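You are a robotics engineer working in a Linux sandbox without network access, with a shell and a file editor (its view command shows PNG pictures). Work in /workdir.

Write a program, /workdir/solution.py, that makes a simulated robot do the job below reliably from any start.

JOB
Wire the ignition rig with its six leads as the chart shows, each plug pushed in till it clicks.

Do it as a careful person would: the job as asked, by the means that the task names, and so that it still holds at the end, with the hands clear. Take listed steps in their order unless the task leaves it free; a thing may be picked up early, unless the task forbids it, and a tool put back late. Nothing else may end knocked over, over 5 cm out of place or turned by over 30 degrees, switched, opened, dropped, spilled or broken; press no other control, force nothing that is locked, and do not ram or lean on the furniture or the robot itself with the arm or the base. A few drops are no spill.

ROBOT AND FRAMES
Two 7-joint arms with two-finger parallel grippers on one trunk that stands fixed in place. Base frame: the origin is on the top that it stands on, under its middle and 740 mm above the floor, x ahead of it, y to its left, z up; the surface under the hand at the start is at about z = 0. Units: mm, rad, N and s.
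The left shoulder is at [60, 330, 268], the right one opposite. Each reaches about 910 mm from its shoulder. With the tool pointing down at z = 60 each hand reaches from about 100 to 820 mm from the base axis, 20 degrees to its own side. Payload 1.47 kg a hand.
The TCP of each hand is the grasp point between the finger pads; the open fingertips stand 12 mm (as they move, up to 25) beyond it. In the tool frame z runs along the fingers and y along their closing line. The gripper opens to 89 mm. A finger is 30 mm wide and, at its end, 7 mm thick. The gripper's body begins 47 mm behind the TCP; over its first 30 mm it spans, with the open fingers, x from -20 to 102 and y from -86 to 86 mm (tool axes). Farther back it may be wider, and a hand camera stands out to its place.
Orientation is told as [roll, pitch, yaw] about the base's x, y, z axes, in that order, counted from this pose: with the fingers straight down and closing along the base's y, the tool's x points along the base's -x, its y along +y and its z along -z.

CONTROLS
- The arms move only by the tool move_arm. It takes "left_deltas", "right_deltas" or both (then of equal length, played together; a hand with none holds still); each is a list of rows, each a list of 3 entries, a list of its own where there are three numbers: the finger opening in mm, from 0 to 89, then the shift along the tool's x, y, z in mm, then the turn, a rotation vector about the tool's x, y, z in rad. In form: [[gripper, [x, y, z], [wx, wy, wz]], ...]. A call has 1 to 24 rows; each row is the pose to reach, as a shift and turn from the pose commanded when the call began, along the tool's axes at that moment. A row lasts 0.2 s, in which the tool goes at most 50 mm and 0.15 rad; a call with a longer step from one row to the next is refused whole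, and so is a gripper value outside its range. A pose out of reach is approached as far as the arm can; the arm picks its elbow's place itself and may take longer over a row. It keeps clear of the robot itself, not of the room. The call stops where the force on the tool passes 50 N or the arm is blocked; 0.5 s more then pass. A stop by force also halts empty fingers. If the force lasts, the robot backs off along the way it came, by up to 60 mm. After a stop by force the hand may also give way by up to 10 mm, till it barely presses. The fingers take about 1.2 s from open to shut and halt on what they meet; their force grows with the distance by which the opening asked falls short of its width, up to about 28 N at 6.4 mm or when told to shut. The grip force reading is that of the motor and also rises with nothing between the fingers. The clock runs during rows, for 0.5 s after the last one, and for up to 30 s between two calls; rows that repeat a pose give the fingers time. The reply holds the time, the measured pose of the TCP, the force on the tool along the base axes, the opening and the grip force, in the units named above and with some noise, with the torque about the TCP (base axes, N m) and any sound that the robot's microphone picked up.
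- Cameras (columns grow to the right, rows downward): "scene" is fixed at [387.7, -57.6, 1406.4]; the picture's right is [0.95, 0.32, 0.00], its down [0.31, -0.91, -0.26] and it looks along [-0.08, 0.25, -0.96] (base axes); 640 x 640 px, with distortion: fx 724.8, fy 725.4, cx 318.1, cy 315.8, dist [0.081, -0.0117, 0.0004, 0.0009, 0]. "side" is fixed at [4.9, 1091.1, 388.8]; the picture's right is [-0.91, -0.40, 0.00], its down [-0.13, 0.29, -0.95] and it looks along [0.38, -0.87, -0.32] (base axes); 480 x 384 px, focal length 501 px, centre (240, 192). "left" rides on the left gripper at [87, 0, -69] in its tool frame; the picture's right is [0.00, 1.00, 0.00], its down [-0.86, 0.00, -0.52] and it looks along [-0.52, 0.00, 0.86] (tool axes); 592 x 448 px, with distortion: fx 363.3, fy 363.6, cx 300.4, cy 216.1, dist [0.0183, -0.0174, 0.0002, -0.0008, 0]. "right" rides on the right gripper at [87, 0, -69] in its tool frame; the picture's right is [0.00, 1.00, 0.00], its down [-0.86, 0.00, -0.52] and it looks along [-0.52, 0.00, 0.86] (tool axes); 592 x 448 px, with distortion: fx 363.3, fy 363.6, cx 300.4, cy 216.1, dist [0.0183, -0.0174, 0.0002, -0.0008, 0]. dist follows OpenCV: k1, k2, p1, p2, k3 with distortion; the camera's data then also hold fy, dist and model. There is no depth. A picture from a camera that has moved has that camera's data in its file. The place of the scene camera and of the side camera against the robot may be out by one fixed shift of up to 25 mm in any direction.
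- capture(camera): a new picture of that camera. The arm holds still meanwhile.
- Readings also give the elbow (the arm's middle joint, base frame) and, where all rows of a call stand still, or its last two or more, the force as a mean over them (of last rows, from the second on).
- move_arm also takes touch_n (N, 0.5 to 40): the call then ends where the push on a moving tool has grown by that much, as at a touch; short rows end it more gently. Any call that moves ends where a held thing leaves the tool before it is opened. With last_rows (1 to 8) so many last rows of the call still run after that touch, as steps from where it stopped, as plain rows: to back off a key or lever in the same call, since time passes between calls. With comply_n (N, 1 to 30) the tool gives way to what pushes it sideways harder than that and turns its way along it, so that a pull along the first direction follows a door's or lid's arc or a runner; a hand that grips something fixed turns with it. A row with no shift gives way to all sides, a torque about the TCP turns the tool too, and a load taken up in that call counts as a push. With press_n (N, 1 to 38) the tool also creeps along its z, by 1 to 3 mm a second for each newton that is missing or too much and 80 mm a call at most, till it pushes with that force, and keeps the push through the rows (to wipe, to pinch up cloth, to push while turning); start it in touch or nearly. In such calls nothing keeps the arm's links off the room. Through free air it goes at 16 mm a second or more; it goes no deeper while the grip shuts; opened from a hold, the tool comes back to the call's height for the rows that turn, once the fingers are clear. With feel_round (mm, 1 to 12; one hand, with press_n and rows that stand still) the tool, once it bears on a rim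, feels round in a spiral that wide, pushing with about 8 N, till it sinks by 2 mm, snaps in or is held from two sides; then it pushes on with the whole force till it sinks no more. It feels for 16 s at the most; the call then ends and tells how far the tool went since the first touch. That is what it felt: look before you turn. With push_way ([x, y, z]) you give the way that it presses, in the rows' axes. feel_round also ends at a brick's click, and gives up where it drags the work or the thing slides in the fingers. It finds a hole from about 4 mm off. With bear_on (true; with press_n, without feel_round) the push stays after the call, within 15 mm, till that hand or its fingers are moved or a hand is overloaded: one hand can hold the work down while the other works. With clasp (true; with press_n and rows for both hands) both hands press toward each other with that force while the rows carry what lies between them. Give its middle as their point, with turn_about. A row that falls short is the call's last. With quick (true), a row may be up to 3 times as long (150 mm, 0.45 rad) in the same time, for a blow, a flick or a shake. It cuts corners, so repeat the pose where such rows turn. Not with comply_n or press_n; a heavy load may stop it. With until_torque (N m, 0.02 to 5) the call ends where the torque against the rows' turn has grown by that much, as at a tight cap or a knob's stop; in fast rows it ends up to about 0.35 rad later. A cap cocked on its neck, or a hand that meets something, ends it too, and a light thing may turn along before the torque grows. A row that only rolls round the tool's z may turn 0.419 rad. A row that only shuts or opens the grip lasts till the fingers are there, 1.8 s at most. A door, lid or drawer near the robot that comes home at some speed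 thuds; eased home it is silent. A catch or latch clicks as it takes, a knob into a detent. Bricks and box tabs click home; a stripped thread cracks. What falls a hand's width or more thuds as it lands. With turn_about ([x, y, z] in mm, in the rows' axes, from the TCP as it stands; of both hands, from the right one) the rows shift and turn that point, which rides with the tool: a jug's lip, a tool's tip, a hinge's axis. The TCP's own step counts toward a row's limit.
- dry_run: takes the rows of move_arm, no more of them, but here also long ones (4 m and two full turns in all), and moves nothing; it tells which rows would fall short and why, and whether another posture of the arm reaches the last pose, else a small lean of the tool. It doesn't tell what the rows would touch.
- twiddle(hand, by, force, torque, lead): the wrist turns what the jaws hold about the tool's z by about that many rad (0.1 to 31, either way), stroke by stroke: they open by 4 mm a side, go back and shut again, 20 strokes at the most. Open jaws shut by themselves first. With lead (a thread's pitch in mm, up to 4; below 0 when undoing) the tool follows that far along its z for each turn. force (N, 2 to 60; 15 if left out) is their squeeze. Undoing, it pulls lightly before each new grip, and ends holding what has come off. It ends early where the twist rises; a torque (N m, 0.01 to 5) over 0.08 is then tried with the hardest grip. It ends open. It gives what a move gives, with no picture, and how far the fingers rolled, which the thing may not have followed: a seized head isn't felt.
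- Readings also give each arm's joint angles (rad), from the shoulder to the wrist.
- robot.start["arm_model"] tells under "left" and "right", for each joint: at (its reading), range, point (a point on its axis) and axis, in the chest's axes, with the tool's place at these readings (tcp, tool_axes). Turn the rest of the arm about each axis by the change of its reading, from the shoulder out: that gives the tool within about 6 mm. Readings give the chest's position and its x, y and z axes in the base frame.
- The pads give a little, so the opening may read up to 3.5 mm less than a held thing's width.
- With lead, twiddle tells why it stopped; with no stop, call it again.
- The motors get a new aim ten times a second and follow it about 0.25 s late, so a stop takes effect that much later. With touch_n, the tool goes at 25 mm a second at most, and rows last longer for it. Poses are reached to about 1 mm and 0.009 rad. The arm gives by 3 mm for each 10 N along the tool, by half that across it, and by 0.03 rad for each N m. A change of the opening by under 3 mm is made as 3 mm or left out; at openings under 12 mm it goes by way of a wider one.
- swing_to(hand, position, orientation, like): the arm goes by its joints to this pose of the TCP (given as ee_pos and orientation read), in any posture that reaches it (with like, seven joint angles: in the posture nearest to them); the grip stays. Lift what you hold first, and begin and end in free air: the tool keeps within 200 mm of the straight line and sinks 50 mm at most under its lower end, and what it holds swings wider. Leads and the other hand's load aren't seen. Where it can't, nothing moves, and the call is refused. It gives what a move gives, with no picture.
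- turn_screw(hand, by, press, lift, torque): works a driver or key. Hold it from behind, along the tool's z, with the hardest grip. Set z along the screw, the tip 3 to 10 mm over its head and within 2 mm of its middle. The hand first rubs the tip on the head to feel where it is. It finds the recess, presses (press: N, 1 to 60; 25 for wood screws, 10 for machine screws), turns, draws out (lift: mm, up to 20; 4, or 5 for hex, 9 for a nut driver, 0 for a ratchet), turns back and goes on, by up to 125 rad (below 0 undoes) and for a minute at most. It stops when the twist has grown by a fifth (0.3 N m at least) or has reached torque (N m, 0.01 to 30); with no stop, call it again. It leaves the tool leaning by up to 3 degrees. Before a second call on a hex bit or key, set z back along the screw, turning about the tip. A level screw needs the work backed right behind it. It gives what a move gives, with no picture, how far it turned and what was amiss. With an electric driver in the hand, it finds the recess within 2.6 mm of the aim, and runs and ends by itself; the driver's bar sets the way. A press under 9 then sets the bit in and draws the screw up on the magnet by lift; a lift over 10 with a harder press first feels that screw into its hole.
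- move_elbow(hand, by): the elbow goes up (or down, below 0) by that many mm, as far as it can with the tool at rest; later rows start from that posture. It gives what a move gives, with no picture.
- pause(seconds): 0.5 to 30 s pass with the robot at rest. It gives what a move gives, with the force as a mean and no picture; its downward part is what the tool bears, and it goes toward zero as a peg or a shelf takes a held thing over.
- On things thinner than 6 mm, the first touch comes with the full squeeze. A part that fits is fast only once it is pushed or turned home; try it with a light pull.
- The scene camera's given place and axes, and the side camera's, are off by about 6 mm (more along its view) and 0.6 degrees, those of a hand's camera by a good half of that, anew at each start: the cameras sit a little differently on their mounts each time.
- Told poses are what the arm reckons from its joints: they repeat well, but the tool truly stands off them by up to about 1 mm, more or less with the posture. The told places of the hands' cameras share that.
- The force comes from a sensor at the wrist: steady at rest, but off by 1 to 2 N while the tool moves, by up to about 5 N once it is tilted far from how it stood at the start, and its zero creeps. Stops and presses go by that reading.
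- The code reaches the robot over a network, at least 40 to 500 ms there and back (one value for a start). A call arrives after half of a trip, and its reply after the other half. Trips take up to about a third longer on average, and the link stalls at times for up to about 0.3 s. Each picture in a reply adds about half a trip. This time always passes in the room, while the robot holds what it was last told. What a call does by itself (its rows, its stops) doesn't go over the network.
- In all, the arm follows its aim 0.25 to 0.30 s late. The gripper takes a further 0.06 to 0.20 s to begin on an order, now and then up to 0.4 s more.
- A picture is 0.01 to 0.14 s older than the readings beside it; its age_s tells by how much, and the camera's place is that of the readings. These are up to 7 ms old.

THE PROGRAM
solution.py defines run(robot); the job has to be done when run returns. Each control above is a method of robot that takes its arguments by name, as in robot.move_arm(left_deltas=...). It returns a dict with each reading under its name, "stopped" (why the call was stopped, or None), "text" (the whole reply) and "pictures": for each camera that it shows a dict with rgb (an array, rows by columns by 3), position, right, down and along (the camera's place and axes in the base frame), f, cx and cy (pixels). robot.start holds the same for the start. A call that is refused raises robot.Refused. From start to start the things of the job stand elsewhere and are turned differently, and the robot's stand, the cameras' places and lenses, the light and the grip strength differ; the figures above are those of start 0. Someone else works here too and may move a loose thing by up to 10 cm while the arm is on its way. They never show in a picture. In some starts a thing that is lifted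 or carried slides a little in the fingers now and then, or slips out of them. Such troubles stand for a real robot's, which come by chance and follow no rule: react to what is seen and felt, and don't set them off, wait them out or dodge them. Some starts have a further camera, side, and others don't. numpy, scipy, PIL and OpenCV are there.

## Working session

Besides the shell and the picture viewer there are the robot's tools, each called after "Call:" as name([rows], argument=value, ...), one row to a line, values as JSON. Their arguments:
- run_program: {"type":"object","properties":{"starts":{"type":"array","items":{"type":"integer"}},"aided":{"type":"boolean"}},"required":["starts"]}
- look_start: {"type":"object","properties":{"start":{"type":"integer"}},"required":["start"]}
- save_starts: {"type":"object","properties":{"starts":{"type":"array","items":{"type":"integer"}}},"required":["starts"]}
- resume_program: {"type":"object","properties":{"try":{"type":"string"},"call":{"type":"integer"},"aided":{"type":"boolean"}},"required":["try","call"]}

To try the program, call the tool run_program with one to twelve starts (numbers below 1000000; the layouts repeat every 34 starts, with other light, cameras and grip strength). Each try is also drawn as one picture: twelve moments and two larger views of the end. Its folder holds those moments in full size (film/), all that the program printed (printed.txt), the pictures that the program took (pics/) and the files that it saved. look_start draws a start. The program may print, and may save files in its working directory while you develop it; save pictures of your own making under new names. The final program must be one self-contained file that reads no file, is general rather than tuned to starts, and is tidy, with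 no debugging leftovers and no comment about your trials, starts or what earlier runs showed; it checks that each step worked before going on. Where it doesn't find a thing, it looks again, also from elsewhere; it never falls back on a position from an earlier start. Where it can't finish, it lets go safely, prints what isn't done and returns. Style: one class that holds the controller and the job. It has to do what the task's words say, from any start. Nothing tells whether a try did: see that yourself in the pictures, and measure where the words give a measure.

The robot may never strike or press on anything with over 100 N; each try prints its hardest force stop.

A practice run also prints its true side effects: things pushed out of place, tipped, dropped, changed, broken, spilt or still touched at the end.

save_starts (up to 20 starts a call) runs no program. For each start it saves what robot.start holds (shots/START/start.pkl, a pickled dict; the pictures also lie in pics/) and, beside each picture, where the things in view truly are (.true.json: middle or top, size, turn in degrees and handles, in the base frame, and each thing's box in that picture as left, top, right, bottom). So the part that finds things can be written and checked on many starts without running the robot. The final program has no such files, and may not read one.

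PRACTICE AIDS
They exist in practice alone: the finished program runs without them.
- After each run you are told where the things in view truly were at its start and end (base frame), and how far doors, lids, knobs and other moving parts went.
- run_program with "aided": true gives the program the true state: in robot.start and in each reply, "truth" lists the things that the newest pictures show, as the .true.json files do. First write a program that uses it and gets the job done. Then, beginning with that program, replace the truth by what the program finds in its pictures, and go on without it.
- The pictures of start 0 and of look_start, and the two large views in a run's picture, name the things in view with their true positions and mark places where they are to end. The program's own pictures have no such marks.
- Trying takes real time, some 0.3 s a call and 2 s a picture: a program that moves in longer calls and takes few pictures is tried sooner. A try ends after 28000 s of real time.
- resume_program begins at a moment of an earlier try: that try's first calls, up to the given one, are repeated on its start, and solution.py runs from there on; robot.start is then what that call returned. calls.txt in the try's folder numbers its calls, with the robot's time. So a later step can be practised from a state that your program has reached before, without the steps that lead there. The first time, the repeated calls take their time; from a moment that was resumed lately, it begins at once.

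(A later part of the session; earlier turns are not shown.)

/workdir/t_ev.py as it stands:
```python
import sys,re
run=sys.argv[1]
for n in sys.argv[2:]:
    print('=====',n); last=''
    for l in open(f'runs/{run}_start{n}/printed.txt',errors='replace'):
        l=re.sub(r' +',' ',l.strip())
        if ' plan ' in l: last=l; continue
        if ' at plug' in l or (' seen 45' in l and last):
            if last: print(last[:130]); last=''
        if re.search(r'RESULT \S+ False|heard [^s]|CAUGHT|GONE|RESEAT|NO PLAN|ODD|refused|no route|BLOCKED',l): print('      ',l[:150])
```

```bash
cd /workdir; awk '$1>=1190 && $1<=1360' runs/021_start84/printed.txt | sed 's/  */ /g' | cut -c1-200 | head -120
```

```text
1192.1 stop: ['stopped in row 8 (right hand): the force'] [ 0.4 -2.5 0.7] [ 0.85 -0.61 6.12] [-0.04 0.3 0.01 2.14 0.39 1.22 0.46]
1192.1 probe (0, 0) depth 2.0 [-0.9 1.73 1.68]
1192.1 press 1.7 [ 0.2 -2.4 0.9] [-9. 5.] [0. 0.]
1193.0 press 1.7 [ 0.9 -1.6 2.5] [ 5. 20.] [0. 0.]
1193.8 press 1.0 [ 0.9 -1.4 4.4] [-30. 20.] [0. 0.]
1194.7 press 0.2 [ 0.3 -1.5 6.1] [-20. 17.] [0. 0.]
1195.6 press -1.0 [ 0. -1.4 7.7] [-57. 39.] [0. 0.]
1195.6 press 5.3 [ 0. -1.4 7.7] [-57. 39.] [0. 0.]
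1196.5 press 4.5 [-0.8 -1.5 10.8] [-76. 5.] [0. 0.]
1197.3 press 4.1 [-1.4 -1.6 12.3] [-43. 25.] [0. 0.]
1198.2 press 3.5 [-2. -1.8 14.9] [-32. 26.] [0. 0.]
1199.0 heard snap
1199.0 press -0.2 [-0.8 -1.6 9.3] [-10. -12.] [0. 0.]
1199.9 RESULT SW True 13.3
1209.8 look right [-105. -226. 20.] cost 0.3
1218.1 seated B [-0. 1.67 0.56] 0.87 1 0
1218.1 seated 1 [ 0.32 1.94 -0.62] 0.40 2 0
1218.1 seated 2 [-0.42 1.28 -0.9 ] 0.61 2 0
1218.1 seated C [0.61 0.03 0.9 ] 0.71 2 0
1218.1 seated 4 [ 0.13 0.81 -0.33] 0.77 3 0
1218.1 seated D [0.23 0.82 0.46] 0.92 3 0
1218.1 seated 3 [-0.34 1.72 -1.16] 0.61 3 0
1218.1 seated SW [0.29 0.79 0.05] 0.96 3 0
1218.1 cord [array([ 19., -50., 41.]), array([-57., -42., 41.])] score 0.55 top 102
1218.1 cord [array([-57., 14., 41.]), array([ 19., 150., 41.])] score 0.41 top 97
1218.1 look right [-25. 100. 40.] cost 0.4
1222.2 swing right [ 0.98 -0.99 0.36 2.76 -0.35 1.12 1.34] off [-0.03 -0.01 0.02 0. 0.03 -0. -0.02] 
1226.3 seated B [-0.04 0.32 -1.19] 0.49 3 0
1226.3 seated 1 [ 0.35 0.43 -0.65] 0.52 3 0
1226.3 seated A [0.08 0.26 0.37] 0.83 3 0
1226.3 seated 2 [-0.32 -0.04 -1.48] 0.75 3 0
1226.3 seated 3V [ 0.22 -0.08 -2.35] 0.54 3 0
1226.3 seated C [ 0.43 0.35 -0.63] 0.92 3 0
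1226.3 seated 4 [ 2.2 -2.28 -0.66] 0.60 3 0
1226.3 seated 3 [ 0.15 0.11 -1.88] 0.91 3 0
1226.3 seated SW [ 0.58 0.18 -1.2 ] 0.86 3 0
1226.3 cord [array([-57., 42., 41.]), array([19., 50., 41.])] score 0.64 top 107
1226.3 cord [array([ 19., -50., 41.]), array([-57., -42., 41.])] score 0.44 top 102
1226.3 cord [array([-57., 14., 41.]), array([ 19., 150., 41.])] score 0.33 top 97
1226.3 look right [ -25. -100. 40.] cost 0.2
1238.7 seated B [-0.1 0.52 1.07] 0.68 3 0
1238.7 seated 1 [-0.01 0.54 -1.01] 0.69 3 0
1238.7 seated A [-0.29 0.96 -0.49] 0.71 2 0
1238.7 seated 2 [-0.45 0.53 -0.81] 0.70 3 0
1238.7 seated battery [-0.05 0.73 1.04] 0.80 2 0
1238.7 seated 3V [-0.1 0.32 0.56] 0.55 3 0
1238.7 seated C [0.08 0.38 0.49] 0.80 3 0
1238.7 seated 4 [0.28 0.3 0.38] 0.86 3 0
1238.7 seated D [-0.05 0.33 0.29] 0.84 3 0
1238.7 seated 3 [-0.05 0.65 -0.41] 0.83 3 0
1238.7 seated SW [0.2 0.37 0.34] 0.91 3 0
1238.7 cord [array([ 19., -150., 41.]), array([-57., -14., 41.])] score 0.62 top 113
1238.7 cord [array([ -48., -158., 41.]), array([-57., -70., 41.])] score 0.57 top 98
1238.7 cord [array([-57., 42., 41.]), array([19., 50., 41.])] score 0.51 top 107
1238.7 cord [array([ 19., -50., 41.]), array([-57., -42., 41.])] score 0.35 top 102
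1238.7 look right [-25. 100. 55.] cost 2.3
1246.2 swing right [ 0.5 -0.34 0.3 2.08 -0.12 1.54 2.16] off [ 0. 0. -0. -0. 0. 0. 0.] 
1249.3 seated B [0.29 0.48 0.03] 0.75 3 0
1249.3 seated 1 [ 0.52 -0.2 -0.01] 0.60 3 0
1249.3 seated A [ 0.06 0.24 -0.23] 0.87 3 0
1249.3 seated 2 [ 0.07 -0.12 -0.05] 0.75 3 0
1249.3 seated battery [0.23 0.68 2.9 ] 0.48 1 0
1249.3 seated 3V [ 0.38 -0.02 0.89] 0.49 3 0
1249.3 seated C [ 0.09 0.17 -0.2 ] 0.82 3 0
1249.3 seated 4 [-0.19 0.01 -0.47] 0.55 3 0
1249.3 seated 3 [ 0.08 0.11 -0.08] 0.88 3 0
1249.3 seated SW [ 0.27 0.32 -0.05] 0.83 2 0
1249.3 rise [ 0.01 -0.06 0. ] 0.85 2 pic 152 []
1249.3 rise [0.12 0.07 4.07] 0.48 1 pic 152 []
1249.3 rise [-0.02 0.02 0.14] 0.75 1 pic 152 []
1249.3 look right [ -25. -100. 55.] cost 1.3
1251.9 swing right [ 0.05 -0.03 0.09 1.89 -0.02 1.49 2.34] off [ 0.08 0. -0.08 -0. 0. 0. 0. ] 
1256.2 seated B [-0.07 0.37 0.72] 0.79 3 0
1256.2 seated 1 [ 0.29 -0.38 0.09] 0.56 3 0
1256.2 seated A [-0.12 -0. 0.21] 0.78 2 0
1256.2 seated 2 [-0.08 0.04 -0.14] 0.76 3 0
1256.2 seated battery [-0.1 0.27 0.87] 0.69 2 0
1256.2 seated 3V [ 0.28 -1.69 1.99] 0.55 3 0
1256.2 seated C [-0.06 -0.05 -0. ] 0.65 3 0
1256.2 seated 4 [ 0.13 -0.3 0.13] 0.78 3 0
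1256.2 seated D [0.12 0.26 0.13] 0.84 3 0
1256.2 seated 3 [ 0.14 0.77 -0.29] 0.77 3 0
1256.2 seated switch [ 0.23 -0.2 -0.27] 0.80 2 0
1256.2 seated SW [ 0.15 0.08 -0.07] 0.88 3 0
1256.2 rise [-0.06 0.03 0.98] 0.79 3 pic 155 []
1256.2 rise [ 0.23 -0.08 -0.21] 0.57 3 pic 155 []
1256.2 rise [-0.05 -0.07 0.66] 0.79 2 pic 155 []
1256.2 rise [-0.08 -0.08 -0.04] 0.71 2 pic 155 []
1256.2 rise [0.07 0.05 1.05] 0.69 2 pic 155 []
1256.2 rise [ 0.06 -0.19 1.15] 0.56 3 pic 155 []
1256.2 rise [0.03 0.04 0.08] 0.63 2 pic 155 []
1256.2 rise [-0. -0.05 -0.1 ] 0.81 1 pic 155 []
1256.2 rise [-0. 0.04 0.45] 0.81 2 pic 155 []
1256.2 rise [ 0.01 -0.07 0.48] 0.56 2 pic 155 []
1256.2 rise [ 0.08 -0.01 -0.19] 0.81 2 pic 155 []
1256.2 rise [0.26 0.02 0.26] 0.75 1 pic 155 []
1256.2 look right [-25. 90. 55.] cost 1.3
1262.8 swing right [ 0.87 -0.41 0.05 2.43 -0.11 1.14 -1.39] off [-0.01 0. 0.01 -0. 0.01 -0. -0.01] 
1267.3 seated B [ 0.53 -0.47 0.54] 0.81 3 0
1267.3 seated 1 [ 5.48 0.51 -1.68] 0.13 3 0
1267.3 GONE 1
1267.3 seated A [ 0.14 -0.06 0.06] 0.89 3 0
1267.3 seated 2 [-0.41 0.59 0.43] 0.43 3 0
1267.3 seated battery [-0.29 0.07 1.28] 0.82 2 0
1267.3 seated 3V [-0.59 0.56 0.96] 0.57 3 0
1267.3 seated C [ 0.71 -0.46 -0.28] 0.90 3 0
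1267.3 seated 4 [-0.24 0.93 0.65] 0.38 3 0
1267.3 seated D [ 0.54 -0.54 0.22] 0.79 3 0
1267.3 seated 3 [-0.29 -0.26 -1.05] 0.35 3 0
1267.3 seated switch [ 0.41 -0.89 -0.05] 0.94 3 0
1267.3 seated SW [ 0.32 -0.15 0.2 ] 0.32 3 0
1267.3 rise [ 0.1 -0.11 0.83] 0.79 3 pic 158 []
1267.3 rise [-0.03 0.02 0.12] 0.86 2 pic 158 []
1267.3 rise [ 0.04 0.01 -0.13] 0.49 3 pic 158 []
1267.3 rise [-0.01 0.01 1.3 ] 0.83 2 pic 158 []
1267.3 rise [-0.18 0.16 0.42] 0.55 3 pic 158 []
1267.3 rise [ 0.1 -0.02 0.01] 0.87 3 pic 158 []
1267.3 rise [ 0.01 -0.03 0.44] 0.81 3 pic 158 []
1267.3 rise [-0.05 -0.03 -0.7 ] 0.31 3 pic 158 []
1267.3 rise [-0.04 -0.06 0.16] 0.94 3 pic 158 []
```

```bash
cd /workdir; awk '$1>=1267.4 && $1<=1660' runs/021_start84/printed.txt | sed 's/  */ /g' | grep -v -E ' (press|stop:|swing|rise|refined) ' | cut -c1-170 | grep -v -E 'seated (A|C|D|3|4|SW|switch|battery|3V) ' | head -120
```

```text
1276.0 seated B [-0.01 0.25 0.84] 0.88 3 0
1276.0 seated 2 [-1.3 0.68 -0.82] 0.37 3 0
1276.0 LIFTED set() {'B': array([ nan, 0.98, 0.83, 0.83]), 'A': array([ 0. , 0.66, 0.12, -0.01]), '2': array([ nan, -0.04, nan, nan]), 'battery': array([ nan, 1.05, 1.3 ,
1280.3 look right [ 60. 310. 0.] cost 1.0
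1287.1 seated B [ 0.08 -0.2 0.18] 0.75 1 0
1287.1 cord [array([ 19., -150., 41.]), array([-57., -14., 41.])] score 0.62 top 113
1287.1 cord [array([ -48., -158., 41.]), array([-57., -70., 41.])] score 0.57 top 98
1287.1 cord [array([ 19., -50., 41.]), array([-57., -42., 41.])] score 0.35 top 102
1287.1 look right [-130. 260. 0.] cost 0.7
1297.0 seated B [ 1.19 -0.16 0.36] 0.96 1 0
1297.0 seated 2 [-2.86 0.49 3.57] 0.44 3 0
1297.0 cord [array([ 19., -150., 41.]), array([-57., -14., 41.])] score 0.62 top 113
1297.0 cord [array([ -48., -158., 41.]), array([-57., -70., 41.])] score 0.57 top 98
1297.0 cord [array([ 19., -50., 41.]), array([-57., -42., 41.])] score 0.35 top 102
1297.0 look right [ -0. 160. 0.] cost 0.3
1305.6 seated B [0.02 0.07 0.64] 0.61 3 0
1305.6 seated 2 [-0.11 0.28 -0.78] 0.70 3 0
1305.6 cord [array([ 19., -150., 41.]), array([-57., -14., 41.])] score 0.62 top 113
1305.6 cord [array([ -48., -158., 41.]), array([-57., -70., 41.])] score 0.57 top 98
1305.6 cord [array([-48., 158., 41.]), array([-57., 70., 41.])] score 0.41 top 96
1305.6 cord [array([ 19., -50., 41.]), array([-57., -42., 41.])] score 0.35 top 102
1305.6 look right [170. 260. 0.] cost 0.3
1316.1 seated B [-0.1 -0.65 0.24] 1.00 1 0
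1316.1 cord [array([ 19., -150., 41.]), array([-57., -14., 41.])] score 0.62 top 113
1316.1 cord [array([ -48., -158., 41.]), array([-57., -70., 41.])] score 0.57 top 98
1316.1 cord [array([-48., 158., 41.]), array([-57., 70., 41.])] score 0.41 top 96
1316.1 cord [array([ 19., -50., 41.]), array([-57., -42., 41.])] score 0.35 top 102
1316.1 look right [-190. 130. 0.] cost 1.0
1323.9 seated B [0.2 0.18 1.36] 0.86 3 0
1323.9 seated 2 [ 0.59 0.18 -0.86] 0.89 3 0
1323.9 cord [array([ 19., -150., 41.]), array([-57., -14., 41.])] score 0.62 top 113
1323.9 cord [array([ -48., -158., 41.]), array([-57., -70., 41.])] score 0.57 top 98
1323.9 cord [array([ 19., -50., 41.]), array([-57., -42., 41.])] score 0.35 top 102
1323.9 cord [array([-48., 158., 41.]), array([-57., 70., 41.])] score 0.32 top 96
1323.9 look right [-60. 460. 0.] cost 1.8
1333.8 cord [array([ 19., -150., 41.]), array([-57., -14., 41.])] score 0.62 top 113
1333.8 cord [array([ -48., -158., 41.]), array([-57., -70., 41.])] score 0.57 top 98
1333.8 cord [array([ 19., -50., 41.]), array([-57., -42., 41.])] score 0.35 top 102
1333.8 cord [array([-48., 158., 41.]), array([-57., 70., 41.])] score 0.32 top 96
1333.8 look right [150. 460. 0.] cost 2.4
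1342.2 cord [array([ 19., -150., 41.]), array([-57., -14., 41.])] score 0.62 top 113
1342.2 cord [array([ -48., -158., 41.]), array([-57., -70., 41.])] score 0.57 top 98
1342.2 cord [array([ 19., -50., 41.]), array([-57., -42., 41.])] score 0.35 top 102
1342.2 cord [array([-48., 158., 41.]), array([-57., 70., 41.])] score 0.32 top 96
1342.2 look right [0. 0. 0.] cost 0.4
1350.7 seated B [0.17 0.39 1.54] 0.57 3 0
1350.7 seated 2 [0.1 0.48 0.48] 0.65 3 0
1350.7 plug orange [-56.6 42.4 40.3] az 133 pitch 88 support 0.75
1350.7 cord [array([ 19., -150., 41.]), array([-57., -14., 41.])] score 0.62 top 113
1350.7 cord [array([ -48., -158., 41.]), array([-57., -70., 41.])] score 0.57 top 98
1350.7 cord [array([-48., 158., 41.]), array([-57., 70., 41.])] score 0.36 top 96
1350.7 plan right orange [-57. 42. 40.] to 1 slant 35 lean -2 twist 10 back 22 height 125 cost 2.8 (hold 1.8)
1365.4 seen 45 [-0.05 -1.45 0.11] [-4.43 1. ] support 0.70 2 pic 187
1367.6 seen 14 [-0.49 0.97 0.1 ] [2.07 0.05] support 0.70 3 pic 188
1370.6 at plug [0.7 1.33 1.73] [-1.2 -0.1 2.8]
1372.1 width 14.0 28.0
1373.6 heard pop
1377.8 in hand [-0.4 0.15 -0.43] 0.54 [-0.67 2.27 -0.39] [2. 1.] 0.52 14.0 pic 189
1377.8 lane [-4. 5.] [ 40. -45.]
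1382.4 in hand [-0.03 0.12 -0.75] 0.56 [-0.11 1.31 -0.68] [2. 0.] 0.56 14.0 pic 190
1389.1 in hand [-0.17 -0.06 -0.45] 0.38 [-0.35 -3.11 -0.56] [-6. 0.] 0.38 14.0 pic 191
1389.1 socket [-0.22 0.4 -0.08] 3
1392.7 probe (0, 0) depth 0.4 [-0.6 0.4 -0.3]
1396.7 probe (-2.2, 0) depth 1.3 [-0.3 -0.4 -0.2]
1411.2 heard snap
1412.0 RESULT 1 True 14.0
1422.4 look right [-47. 43. 29.] cost 0.5
1430.5 seated B [ 0.07 -0.03 1.03] 0.55 3 0
1430.5 seated 2 [-0.19 0.39 1. ] 0.59 3 0
1430.5 seated 1 [0.52 1.72 4.95] 0.30 3 0
1430.5 cord [array([-57., 42., 41.]), array([19., 50., 41.])] score 0.70 top 109
1430.5 cord [array([ 19., -150., 41.]), array([-57., -14., 41.])] score 0.60 top 113
1430.5 cord [array([ -48., -158., 41.]), array([-57., -70., 41.])] score 0.57 top 98
1430.5 look right [-25. 100. 40.] cost 0.3
1442.5 seated B [ 0. -0.28 -0.67] 0.55 3 0
1442.5 seated 2 [-0.96 0.48 -2.84] 0.59 3 0
1442.5 seated 1 [0.5 0.79 1.54] 0.44 3 0
1442.5 cord [array([-57., 42., 41.]), array([19., 50., 41.])] score 0.70 top 109
1442.5 cord [array([ 19., -150., 41.]), array([-57., -14., 41.])] score 0.60 top 113
1442.5 cord [array([ -48., -158., 41.]), array([-57., -70., 41.])] score 0.57 top 98
1442.5 look right [ -25. -100. 40.] cost 0.4
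1452.8 seated B [-0.25 0.51 0.76] 0.59 3 0
1452.8 seated 2 [-0.45 0.75 -0.13] 0.66 3 0
1452.8 seated 1 [ 0.52 -0.41 -1.69] 0.39 3 0
1452.8 cord [array([-57., 42., 41.]), array([19., 50., 41.])] score 0.56 top 109
1452.8 cord [array([ 19., -150., 41.]), array([-57., -14., 41.])] score 0.48 top 113
1452.8 cord [array([ -48., -158., 41.]), array([-57., -70., 41.])] score 0.46 top 98
1452.8 look right [-25. 100. 55.] cost 2.6
1466.8 seated B [ 0.84 -0.05 -0.26] 0.62 3 0
1466.8 seated 2 [-0.2 -0.16 0.16] 0.50 3 0
1466.8 seated 1 [ 0.27 -0.02 0.17] 0.35 3 0
1466.8 look right [ -25. -100. 55.] cost 1.7
1473.7 seated B [0.03 0.12 0.77] 0.73 3 0
1473.7 seated 2 [-0.29 0.19 -0.1 ] 0.80 3 0
1473.7 seated 1 [0.03 0.64 0.12] 0.36 3 0
1473.7 look right [-25. 90. 55.] cost 0.9
1482.9 seated B [ 0.4 -0.38 0.65] 0.86 3 0
1482.9 seated 2 [-0.42 0.04 -0.68] 0.40 3 0
1482.9 seated 1 [-0.42 0.47 0.67] 0.27 3 0
1482.9 look right [-25. -90. 55.] cost 1.0
1491.3 seated B [-0.62 0.65 0.36] 0.64 3 0
1491.3 seated 2 [-0.49 -0.11 -0.47] 0.34 3 0
1491.3 seated 1 [1.71 0.67 0.93] 0.19 3 0
1491.3 GONE 1
1491.3 LIFTED set() {'B': array([0.55, 0.77, 0.73, 0.84]), 'A': array([ nan, 0.02, 0.46]), '2': array([ nan, 0.01, nan, nan]), 'battery': array([ nan, 1.16, 1.02]), '3V':
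1495.7 look right [ 60. 310. 0.] cost 1.0
1502.2 seated B [ 0.18 -0.06 0.09] 0.56 1 0
1502.2 cord [array([ 19., -150., 41.]), array([-57., -14., 41.])] score 0.48 top 113
1502.2 cord [array([ -48., -158., 41.]), array([-57., -70., 41.])] score 0.46 top 98
1502.2 look right [-130. 260. 0.] cost 0.7
1510.2 seated B [0.09 0.03 0.76] 0.93 1 0
1510.2 seated 2 [-0.37 -0.4 -0.04] 0.38 3 0
1510.2 cord [array([ 19., -150., 41.]), array([-57., -14., 41.])] score 0.48 top 113
1510.2 cord [array([ -48., -158., 41.]), array([-57., -70., 41.])] score 0.46 top 98
1510.2 look right [ -0. 160. 0.] cost 0.3
1518.7 seated B [0.28 0.1 0.23] 0.70 3 0
1518.7 seated 2 [ 0.21 0.09 -1.56] 0.71 3 0
1518.7 cord [array([-48., 158., 41.]), array([-57., 70., 41.])] score 0.61 top 108
1518.7 cord [array([ 19., -150., 41.]), array([-57., -14., 41.])] score 0.48 top 113
1518.7 cord [array([ -48., -158., 41.]), array([-57., -70., 41.])] score 0.46 top 98
```

```bash
cd /workdir; python t_ev.py 021 94 | cut -c1-200; grep -h -E "LIFTED" runs/021_start*/printed.txt | sed 's/  */ /g; s/array//g' | cut -c1-420 | head -30
```

```text
===== 94
26.2 plan left orange [ 7. 296. 7.] to B slant -65 lean 0 twist 0 back 30 height 110 cost 2.0 (hold 1.8)
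107.8 plan left orange [ 58. 276. 6.] to 1 slant 45 lean -0 twist 60 back 24 height 110 cost 0.5 (hold 0.3)
207.4 plan left orange [ 85. 267. 7.] to [-83. 310. 9.] slant -90 lean -0 twist -52 back 33 height 50 cost 3.1 (hold 0.5)
262.5 plan left orange [-82. 309. 7.] to A slant -55 lean 0 twist -20 back 28 height 110 cost 1.5 (hold 1.5)
339.2 plan left orange [148. 253. 7.] to 2 slant 35 lean 0 twist -80 back 22 height 117 cost 2.0 (hold 1.2)
418.0 plan left red [-161. 258. 7.] to battery slant 35 lean 0 twist 10 back 22 height 110 cost 0.7 (hold 0.5)
487.1 plan left red [-103. 249. 7.] to [-205. 372. 9.] slant 90 lean -0 twist -10 back 22 height 50 cost 4.3 (hold 1.4)
541.4 plan left red [-189. 353. 7.] to 3V slant 35 lean 0 twist -30 back 22 height 112 cost 2.4 (hold 0.5)
612.1 plan left orange [ 88. -308. 7.] to [ 212. -272. 9.] slant -90 lean 0 twist -62 back 33 height 50 cost 3.2 (hold 0.5)
       673.6 no route left [ 0.52 0.18 0.27 1.84 0.56 1.16 -1.83] [ 1.17 0.28 0.18 2.23 -1.6 0.82 2.33]
       673.6 no route left [ 0.52 0.18 0.27 1.84 0.56 1.16 -1.83] [ 1.22 0.26 0.03 2.19 -1.35 0.63 2.06]
673.6 plan left orange [ 208. -269. 7.] to C slant -55 lean 0 twist 10 back 28 height 110 cost 1.6 (hold 1.5)
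757.7 plan left orange [ 215. -258. 7.] to 4 slant 45 lean 0 twist -90 back 24 height 110 cost 3.7 (hold 2.7)
       892.3 RESULT 4 False 9.9
1046.2 plan left orange [ 19. -50. 41.] to C slant 35 lean 0 twist 0 back 22 height 110 cost 2.1 (hold 0.2)
       1081.1 heard pop
       1183.4 no route left [ 0.96 -0.78 0. 2.66 -0.22 0.93 1.1 ] [ 0.8 0.33 0.64 2.02 -0.56 1.48 2.77]
       1183.4 no route left [ 0.96 -0.78 0. 2.66 -0.22 0.93 1.1 ] [ 0.46 0.49 1.05 2. -0.71 1.6 -0.24]
1183.4 plan left orange [ -22. -208. 14.] to 4 slant -55 lean 0 twist 180 back 28 height 110 cost 4.4 (hold 2.9)
       1310.8 RESULT 4 False 2.3
1402.8 plan left orange [ 19. -50. 41.] to C slant 35 lean -0 twist -10 back 22 height 110 cost 3.0 (hold 0.0)
       1446.0 heard pop
1656.3 plan left orange [ 19. -50. 41.] to C slant 35 lean 0 twist 0 back 22 height 110 cost 2.9 (hold 0.2)
       1689.9 heard pop
       1876.7 no route right [ 0.61 -0.08 0.13 2.04 0.13 0.9 1.45] [ 1.21 -0.56 -0. 2.91 -0.59 0.66 -0.56]
       1876.7 no route right [ 0.61 -0.08 0.13 2.04 0.13 0.9 1.45] [ 1.65 -0.6 -0.45 2.87 -0.88 0.82 -0.34]
       1880.8 no route left [-0.9 -0.95 -0.02 2.15 -0.01 1.95 -1.45] [ 1.01 -0.02 0.34 2.38 -0.55 0.84 0.81]
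       1880.8 no route left [-0.9 -0.95 -0.02 2.15 -0.01 1.95 -1.45] [ 1.44 0.44 0.04 1.82 2.63 -0.98 0.86]
1880.8 plan left orange [ 46. -269. 7.] to 4 slant -65 lean -21 twist 170 back 30 height 110 cost 5.4 (hold 3.5)
       1912.2 ODD STOP ['left hand out of reach, approached as far as the arm can: row 5 (row 5: joint 4 at its end (1 is at the shoulder); short by 10.0 mm 
       1912.2 LANE BLOCKED
       1965.1 ODD STOP ['stopped in row 11 (left hand): the held thing left the tool; the commanded pose is now the measured one'] [-1. -0.3 -0.3] [0.32 0.67
       1965.1 RESULT 4 False 0.0
1985.0 plan left orange [ 0. -175. 21.] to [ 151. -301. 9.] slant 90 lean 0 twist 42 back 106 height 110 cost 8.2 (hold 2.1)
2023.7 plan left orange [ -0. -174. 17.] to [ 96. -305. 9.] slant -90 lean 0 twist 32 back 106 height 110 cost 10.7 (hold 2.4)
2064.6 plan left orange [ -2. -174. 17.] to [ -32. -386. 9.] slant -90 lean -23 twist 3 back 154 height 110 cost 6.3 (hold 3.2)
2107.6 plan left orange [-104. -114. 16.] to [ -5. -331. 9.] slant 90 lean 0 twist -66 back 130 height 110 cost 5.7 (hold 1.3)
       2141.6 RESULT None False 2.3
       2147.3 ODD STOP [] [-0.6 0.1 0.3] [-4.59 -1.9 -3.67] [ 0.43 -0.24 0.26 2.73 0.11 0.66 -0.03]
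2163.7 plan left orange [ -15. -189. 19.] to [ 196. -305. 9.] slant 90 lean 0 twist 48 back 106 height 110 cost 5.2 (hold 0.9)
       2361.0 NO PLAN ('orange', 'D', '3') 0
       2383.3 no route left [-0.74 0.29 0.69 1.88 0.54 0.75 -1.19] [ 1.44 -0.01 0.06 2.37 0. 0.78 -0.64]
2383.3 plan left blue [ -81. -288. 7.] to [ 77. -300. 9.] slant 90 lean 0 twist -60 back 130 height 50 cost 5.6 (hold 1.8)
2427.9 plan left blue [ 6. -267. 7.] to switch slant -65 lean 0 twist -70 back 30 height 110 cost 3.3 (hold 1.8)
2502.7 plan left blue [-149. -282. 7.] to SW slant 35 lean 0 twist 70 back 22 height 110 cost 1.7 (hold 0.9)
2653.3 plan left orange [ -62. -106. 30.] to [ 207. -242. 9.] slant 90 lean 0 twist -113 back 154 height 131 cost 13.4 (hold 1.8)
2695.1 plan right orange [ -59. -115. 44.] to [ 207. -242. 9.] slant -90 lean 0 twist -41 back 154 height 131 cost 16.0 (hold 1.7)
       2730.9 ODD STOP ['right hand out of reach, approached as far as the arm can: row 8 (row 8: the arm would meet the other arm; short by 5.0 mm and 0.0 r
2773.2 plan right orange [ -53. -115. 18.] to [-210. 111. 8.] slant 90 lean -0 twist -38 back 106 height 128 cost 13.6 (hold 1.7)
1835.7 LIFTED set() {'B': ([ nan, 0.44, 0.06, nan]), '1': ([nan, 0.9, nan, nan]), 'A': ([ 0.05, 0.04, 0.29, -0.02]), '2': ([ nan, -0.01, nan, nan]), 'battery': ([ nan, 1.76, 0.69, 0.96]), '3V': ([ nan, 0.13, 0.33]), 'C': ([ nan, 0.31, -0.29, -0.09]), '4': ([ nan, 0.98, nan, nan]), 'D': ([0.18, 0.02, 0.11]), '3': ([ nan, -0.1, nan, nan]), 'switch': ([-0.04, 0.02, -0.09]), 'SW': ([ nan, 1.01, 0.26])}
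1546.8 LIFTED set() {'B': ([ nan, 0.51, 0.38, 0.03]), '1': ([ nan, 0.83]), 'A': ([0.32, 1.16, nan, 0.04]), '2': ([nan]), 'battery': ([-0.02, 1.08, 0.6 ]), '3V': ([ nan, 0.13]), 'C': ([0.19, 0.52, 0.33]), '4': ([-0.06, nan]), 'D': ([ nan, 1.26, nan]), '3': ([ nan, 0.09]), 'switch': ([ nan, 1.61, 0.09]), 'SW': ([ nan, -0.13])}
1345.9 LIFTED set() {'B': ([ nan, 0.57, 0.43, 0.41]), '1': ([ nan, 2.76, nan]), 'A': ([0.68, 0.1 , nan, 0.69]), '2': ([nan, nan, nan]), 'battery': ([ 1.04, 0.4 , -0.68, 0.25]), '3V': ([ nan, 0.35, 0.25]), 'C': ([ nan, 0.27, 0.12, nan]), '4': ([ nan, 0.89, nan]), 'D': ([0.64, 0.2 , nan]), '3': ([ nan, 0.74, nan]), 'switch': ([ 0.02, 0.33, -0.06]), 'SW': ([-0.09, 0.09])}
1477.7 LIFTED set() {'B': ([0.18, 0.59, 0.37]), 'A': ([ nan, nan, 0.79]), '2': ([nan, nan, nan]), 'battery': ([ nan, -0.34, 0.35]), '3V': ([ nan, 0.18]), 'C': ([0.53, 0.05, 0.36]), '4': ([nan, nan]), 'D': ([ 0.41, -0.02, 0.48, nan]), '3': ([nan, nan]), 'switch': ([ 1.44, 0.22, -0.07]), 'SW': ([ nan, 0.07]), '1': ([-1.14, nan, nan])}
1848.3 LIFTED set() {'B': ([ nan, 0.07, -0.15, -0.05]), '1': ([ nan, 0.87, nan, nan]), 'A': ([1.55, 1.21, 0.75, 0.92]), '2': ([ nan, -0.33, nan, nan]), 'battery': ([1.74, 1.34, 0.54, 0.69]), '3V': ([ nan, 0.57, nan, nan]), 'C': ([ nan, 1.31, -0. , 0.29]), '4': ([ nan, -0.04, -0.17, nan]), 'D': ([ 0.55, 0.02, -0.31]), '3': ([nan, 0.1, nan, nan]), 'switch': ([1.25, 0.62, 0.67]), 'SW': ([ nan, 0.43, 0.44])}
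1647.1 LIFTED set() {'B': ([ 0.23, 0.19, 0.23, -0.07]), '1': ([1.63, nan, nan]), 'A': ([0.17, 0.16, 0.15]), '2': ([0.19, nan, nan, nan]), 'battery': ([0.73, nan, 0.43]), '3V': ([0.94, 0.72]), 'C': ([ 0.02, nan, 0.07, -0.02]), '4': ([-0.07, nan, nan]), 'D': ([0.3 , 0.38, 0.21]), '3': ([-0.11, nan, nan]), 'switch': ([1.84, 1.3 , 1.17, 0.5 ]), 'SW': ([0.78, nan, 0.88])}
1588.0 LIFTED set() {'B': ([nan, 1.3, 1.2, 1.4]), '1': ([ nan, 0.36, nan]), 'A': ([ nan, nan, nan, 0.65]), '2': ([nan, nan, nan]), 'battery': ([ nan, 0.01, 2.24, 0.28]), '3V': ([ nan, -0.34, 0.79]), 'C': ([ nan, 0.4 , 0.28, 1.11]), '4': ([ nan, 0.55, nan]), 'D': ([0.6 , 0.62, nan]), '3': ([ nan, 0.04, nan]), 'switch': ([-0.06, 0.14, 0.01]), 'SW': ([-0.19, nan])}
1276.0 LIFTED set() {'B': ([ nan, 0.98, 0.83, 0.83]), 'A': ([ 0. , 0.66, 0.12, -0.01]), '2': ([ nan, -0.04, nan, nan]), 'battery': ([ nan, 1.05, 1.3 , nan]), '3V': ([ nan, 1.15, 0.42, nan]), 'C': ([0.14, 0.08, 0.01, 0.08]), '4': ([ nan, -0.1, nan]), 'D': ([0.45, 0.44, 0.06]), '3': ([ nan, 0.48, nan, nan]), 'switch': ([-0.19, 0.16, 0.14]), 'SW': ([0.26, 0.18])}
1491.3 LIFTED set() {'B': ([0.55, 0.77, 0.73, 0.84]), 'A': ([ nan, 0.02, 0.46]), '2': ([ nan, 0.01, nan, nan]), 'battery': ([ nan, 1.16, 1.02]), '3V': ([ nan, 0.31]), 'C': ([ 1.09, 0.16, -0.1 ]), '4': ([nan, nan]), 'D': ([0.34, 0.24, 0.38, 0.08]), '3': ([0.35, nan, nan]), 'switch': ([0.09, 0.1 , 0.11]), 'SW': ([0.35, 0.08])}
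2931.1 LIFTED set() {'A': ([ nan, 0.19, 0.34]), 'battery': ([ nan, 1.21, 1.3 ]), '3V': ([ nan, 0.97]), 'C': ([0.12, 0.16, 0.13]), 'D': ([1.57, 0.83, 0.76, 0.66]), '3': ([-0.01, nan, nan]), 'switch': ([0.29, 0.25, 0.19]), 'SW': ([-0.34, 0.25]), 'B': ([-0.38, -0.31, -0.02, 0.44])}
1383.8 LIFTED set() {'B': ([ nan, 0.69, 0.55, 0.74]), 'A': ([0.83, 0.69, 0.57, 0.69]), '2': ([ nan, 1.19, nan, nan]), 'battery': ([1.36, 1.2 , 0.99, 1.21]), '3V': ([ nan, 0.94, 0.23, nan]), 'C': ([ nan, 0.08, 0.13, 0.29]), '4': ([ nan, 0.03, nan, nan]), 'D': ([0.79, 0.07, 0.16]), '3': ([ nan, 0.05, nan, nan]), 'switch': ([0.22, 0.19, 0.56]), 'SW': ([ nan, 0.62, 0.43])}
1920.7 LIFTED set() {'A': ([0.87, 0.76, 0.48, 0.93]), '2': ([nan, 0.8, nan, nan]), 'battery': ([0.9 , 1.16, 1.33, 1.38]), '3V': ([ nan, 0.46, 0.08]), 'C': ([ nan, 0.32, 0.12, 0.5 ]), '4': ([nan, nan, nan, nan]), 'D': ([0.68, 0.01, 0.18]), '3': ([ nan, 0.07, nan, nan]), 'switch': ([0.3 , 0.05, 0.69]), 'SW': ([ nan, 0.59, 0.47]), 'B': ([ nan, 1.29, 1.12, 1.34]), '1': ([nan, nan, nan, nan])}
1518.3 LIFTED set() {'B': ([ nan, 1.94, 0.98, 1.4 ]), '1': ([ nan, -0.08, nan]), 'A': ([ 0.1 , nan, -0.04, 0.36]), '2': ([ nan, 1.07, nan, nan]), 'battery': ([ 0.1 , -0.22, 0.36, 1.18]), '3V': ([ nan, -0.03, -0.07]), 'C': ([-0.06, 0.49, 0.47, 0.12]), '4': ([ nan, 0.56, nan, nan]), 'D': ([ 0.65, -0.1 , -0.05]), '3': ([ nan, -0.08, nan, nan]), 'switch': ([ 0.16, -0.18, -0.31]), 'SW': ([0.01, 0.01])}
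2626.8 LIFTED set() {'B': ([0.35, 0.18, 0.41, 0.12]), '1': ([nan, nan]), 'A': ([ nan, 0.23, nan, 0.2 ]), '2': ([nan, nan]), 'battery': ([ 0.45, 1.14, -1. ]), '3V': ([nan, nan]), 'C': ([1.55, 1.7 , 1.79]), 'switch': ([ nan, 0.61, -0.51]), 'SW': ([ nan, 0.56])}
2875.0 LIFTED set() {'B': ([0.34, 0.72, 0.16, 0.02]), '1': ([ nan, 0.24, nan]), 'A': ([ nan, nan, 0.79, 0.18]), '2': ([ nan, 0.55]), 'battery': ([ 0.1 , -0.77, nan, -1.03]), '3V': ([ nan, 0.09, -0.07]), 'C': ([2.05, 1.83, 1.67]), 'switch': ([ 0.58, 0.9 , -0.15]), 'SW': ([0.45, 0.63])}
1176.0 LIFTED set() {'B': ([ 0.52, 0.19, 0.15, -0.01]), '1': ([-0.39, nan, nan]), 'A': ([ nan, 0.92, 1.54]), '2': ([-0.67, -0.45, nan, nan]), 'battery': ([ nan, 0.59, 5.82]), '3V': ([ nan, -0.05]), 'C': ([ 0.35, -0.06, 0.05]), '4': ([0.02, nan]), 'D': ([0.26, 0.07, 0.18, 0.13]), '3': ([ nan, 0.93, nan, nan]), 'switch': ([ 0.34, 0.31, -0.06]), 'SW': ([0.07, 0.96])}
1286.3 LIFTED set() {'B': ([-0.08, 0.05, -0. , 0.05]), 'A': ([1.72, 0.7 , 0.69, 0.84]), '2': ([ nan, 0.68, nan, nan]), 'battery': ([ nan, 0.81, 0.24, 0.63]), '3V': ([ nan, 0.63, 0.74]), 'C': ([ nan, 0.38, -0.15, 0.06]), '4': ([ nan, 0.05, nan, nan]), 'D': ([1.62, 1.01, 1.03]), '3': ([ nan, 0.33, nan, nan]), 'switch': ([0.6 , 0.51, 0.56]), 'SW': ([ nan, 0.65, 0.71])}
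1516.9 LIFTED set() {'B': ([0.61, 0.18, 0.05, 0.08]), 'A': ([0.94, 0.97, 0.66, 0.73]), '2': ([ nan, 0.48, nan, nan]), 'battery': ([ nan, 0.87, 0.27, 1.13]), '3V': ([ nan, 1.75, 0.13]), 'C': ([ nan, 0.31, 0.2 , 0.25]), '4': ([ nan, -0.22, nan, nan]), 'D': ([1.43, 0.96, 1.01]), '3': ([nan, 0.1, nan, nan]), 'switch': ([0.21, 0.56, 0.71]), '1': ([nan, 0.2, nan, nan])}
1733.0 LIFTED set() {'B': ([0.53, 0.21, 0.01, 0.07]), 'A': ([1.08, 0.88, 0.68, 0.69]), 'battery': ([ nan, 0.74, 0.3 , 0.99]), '3V': ([ nan, 2.17, 0.13]), 'C': ([ nan, 0.62, 0.12, 0.15]), '4': ([ nan, -0.11, nan, nan]), 'D': ([1.4 , 1.02, 1.02]), '3': ([ nan, 0.22, nan, nan]), 'switch': ([0.3 , 0.44, 0.61]), '1': ([ nan, 0.28, nan, nan]), 'SW': ([ nan, 0.78, 0.75])}
1993.7 LIFTED set() {'B': ([0.16, 0.02, 0. , 0.06]), 'A': ([0.96, 0.58, 0.66, 0.73]), 'battery': ([ nan, 0.56, 0.3 , 0.85]), '3V': ([ nan, 1.58, 0.38, nan]), 'C': ([ nan, 0.63, 0.3 , 0.14]), '4': ([ nan, 0.23, nan, nan]), 'D': ([1.72, 0.92, 0.89]), '3': ([nan, nan, nan, nan]), 'switch': ([0.66, 0.45, 0.47]), '1': ([ nan, 0.39, nan, nan]), 'SW': ([ nan, 0.88, 0.89]), '2': ([ nan, -0.35, nan, nan])}
```

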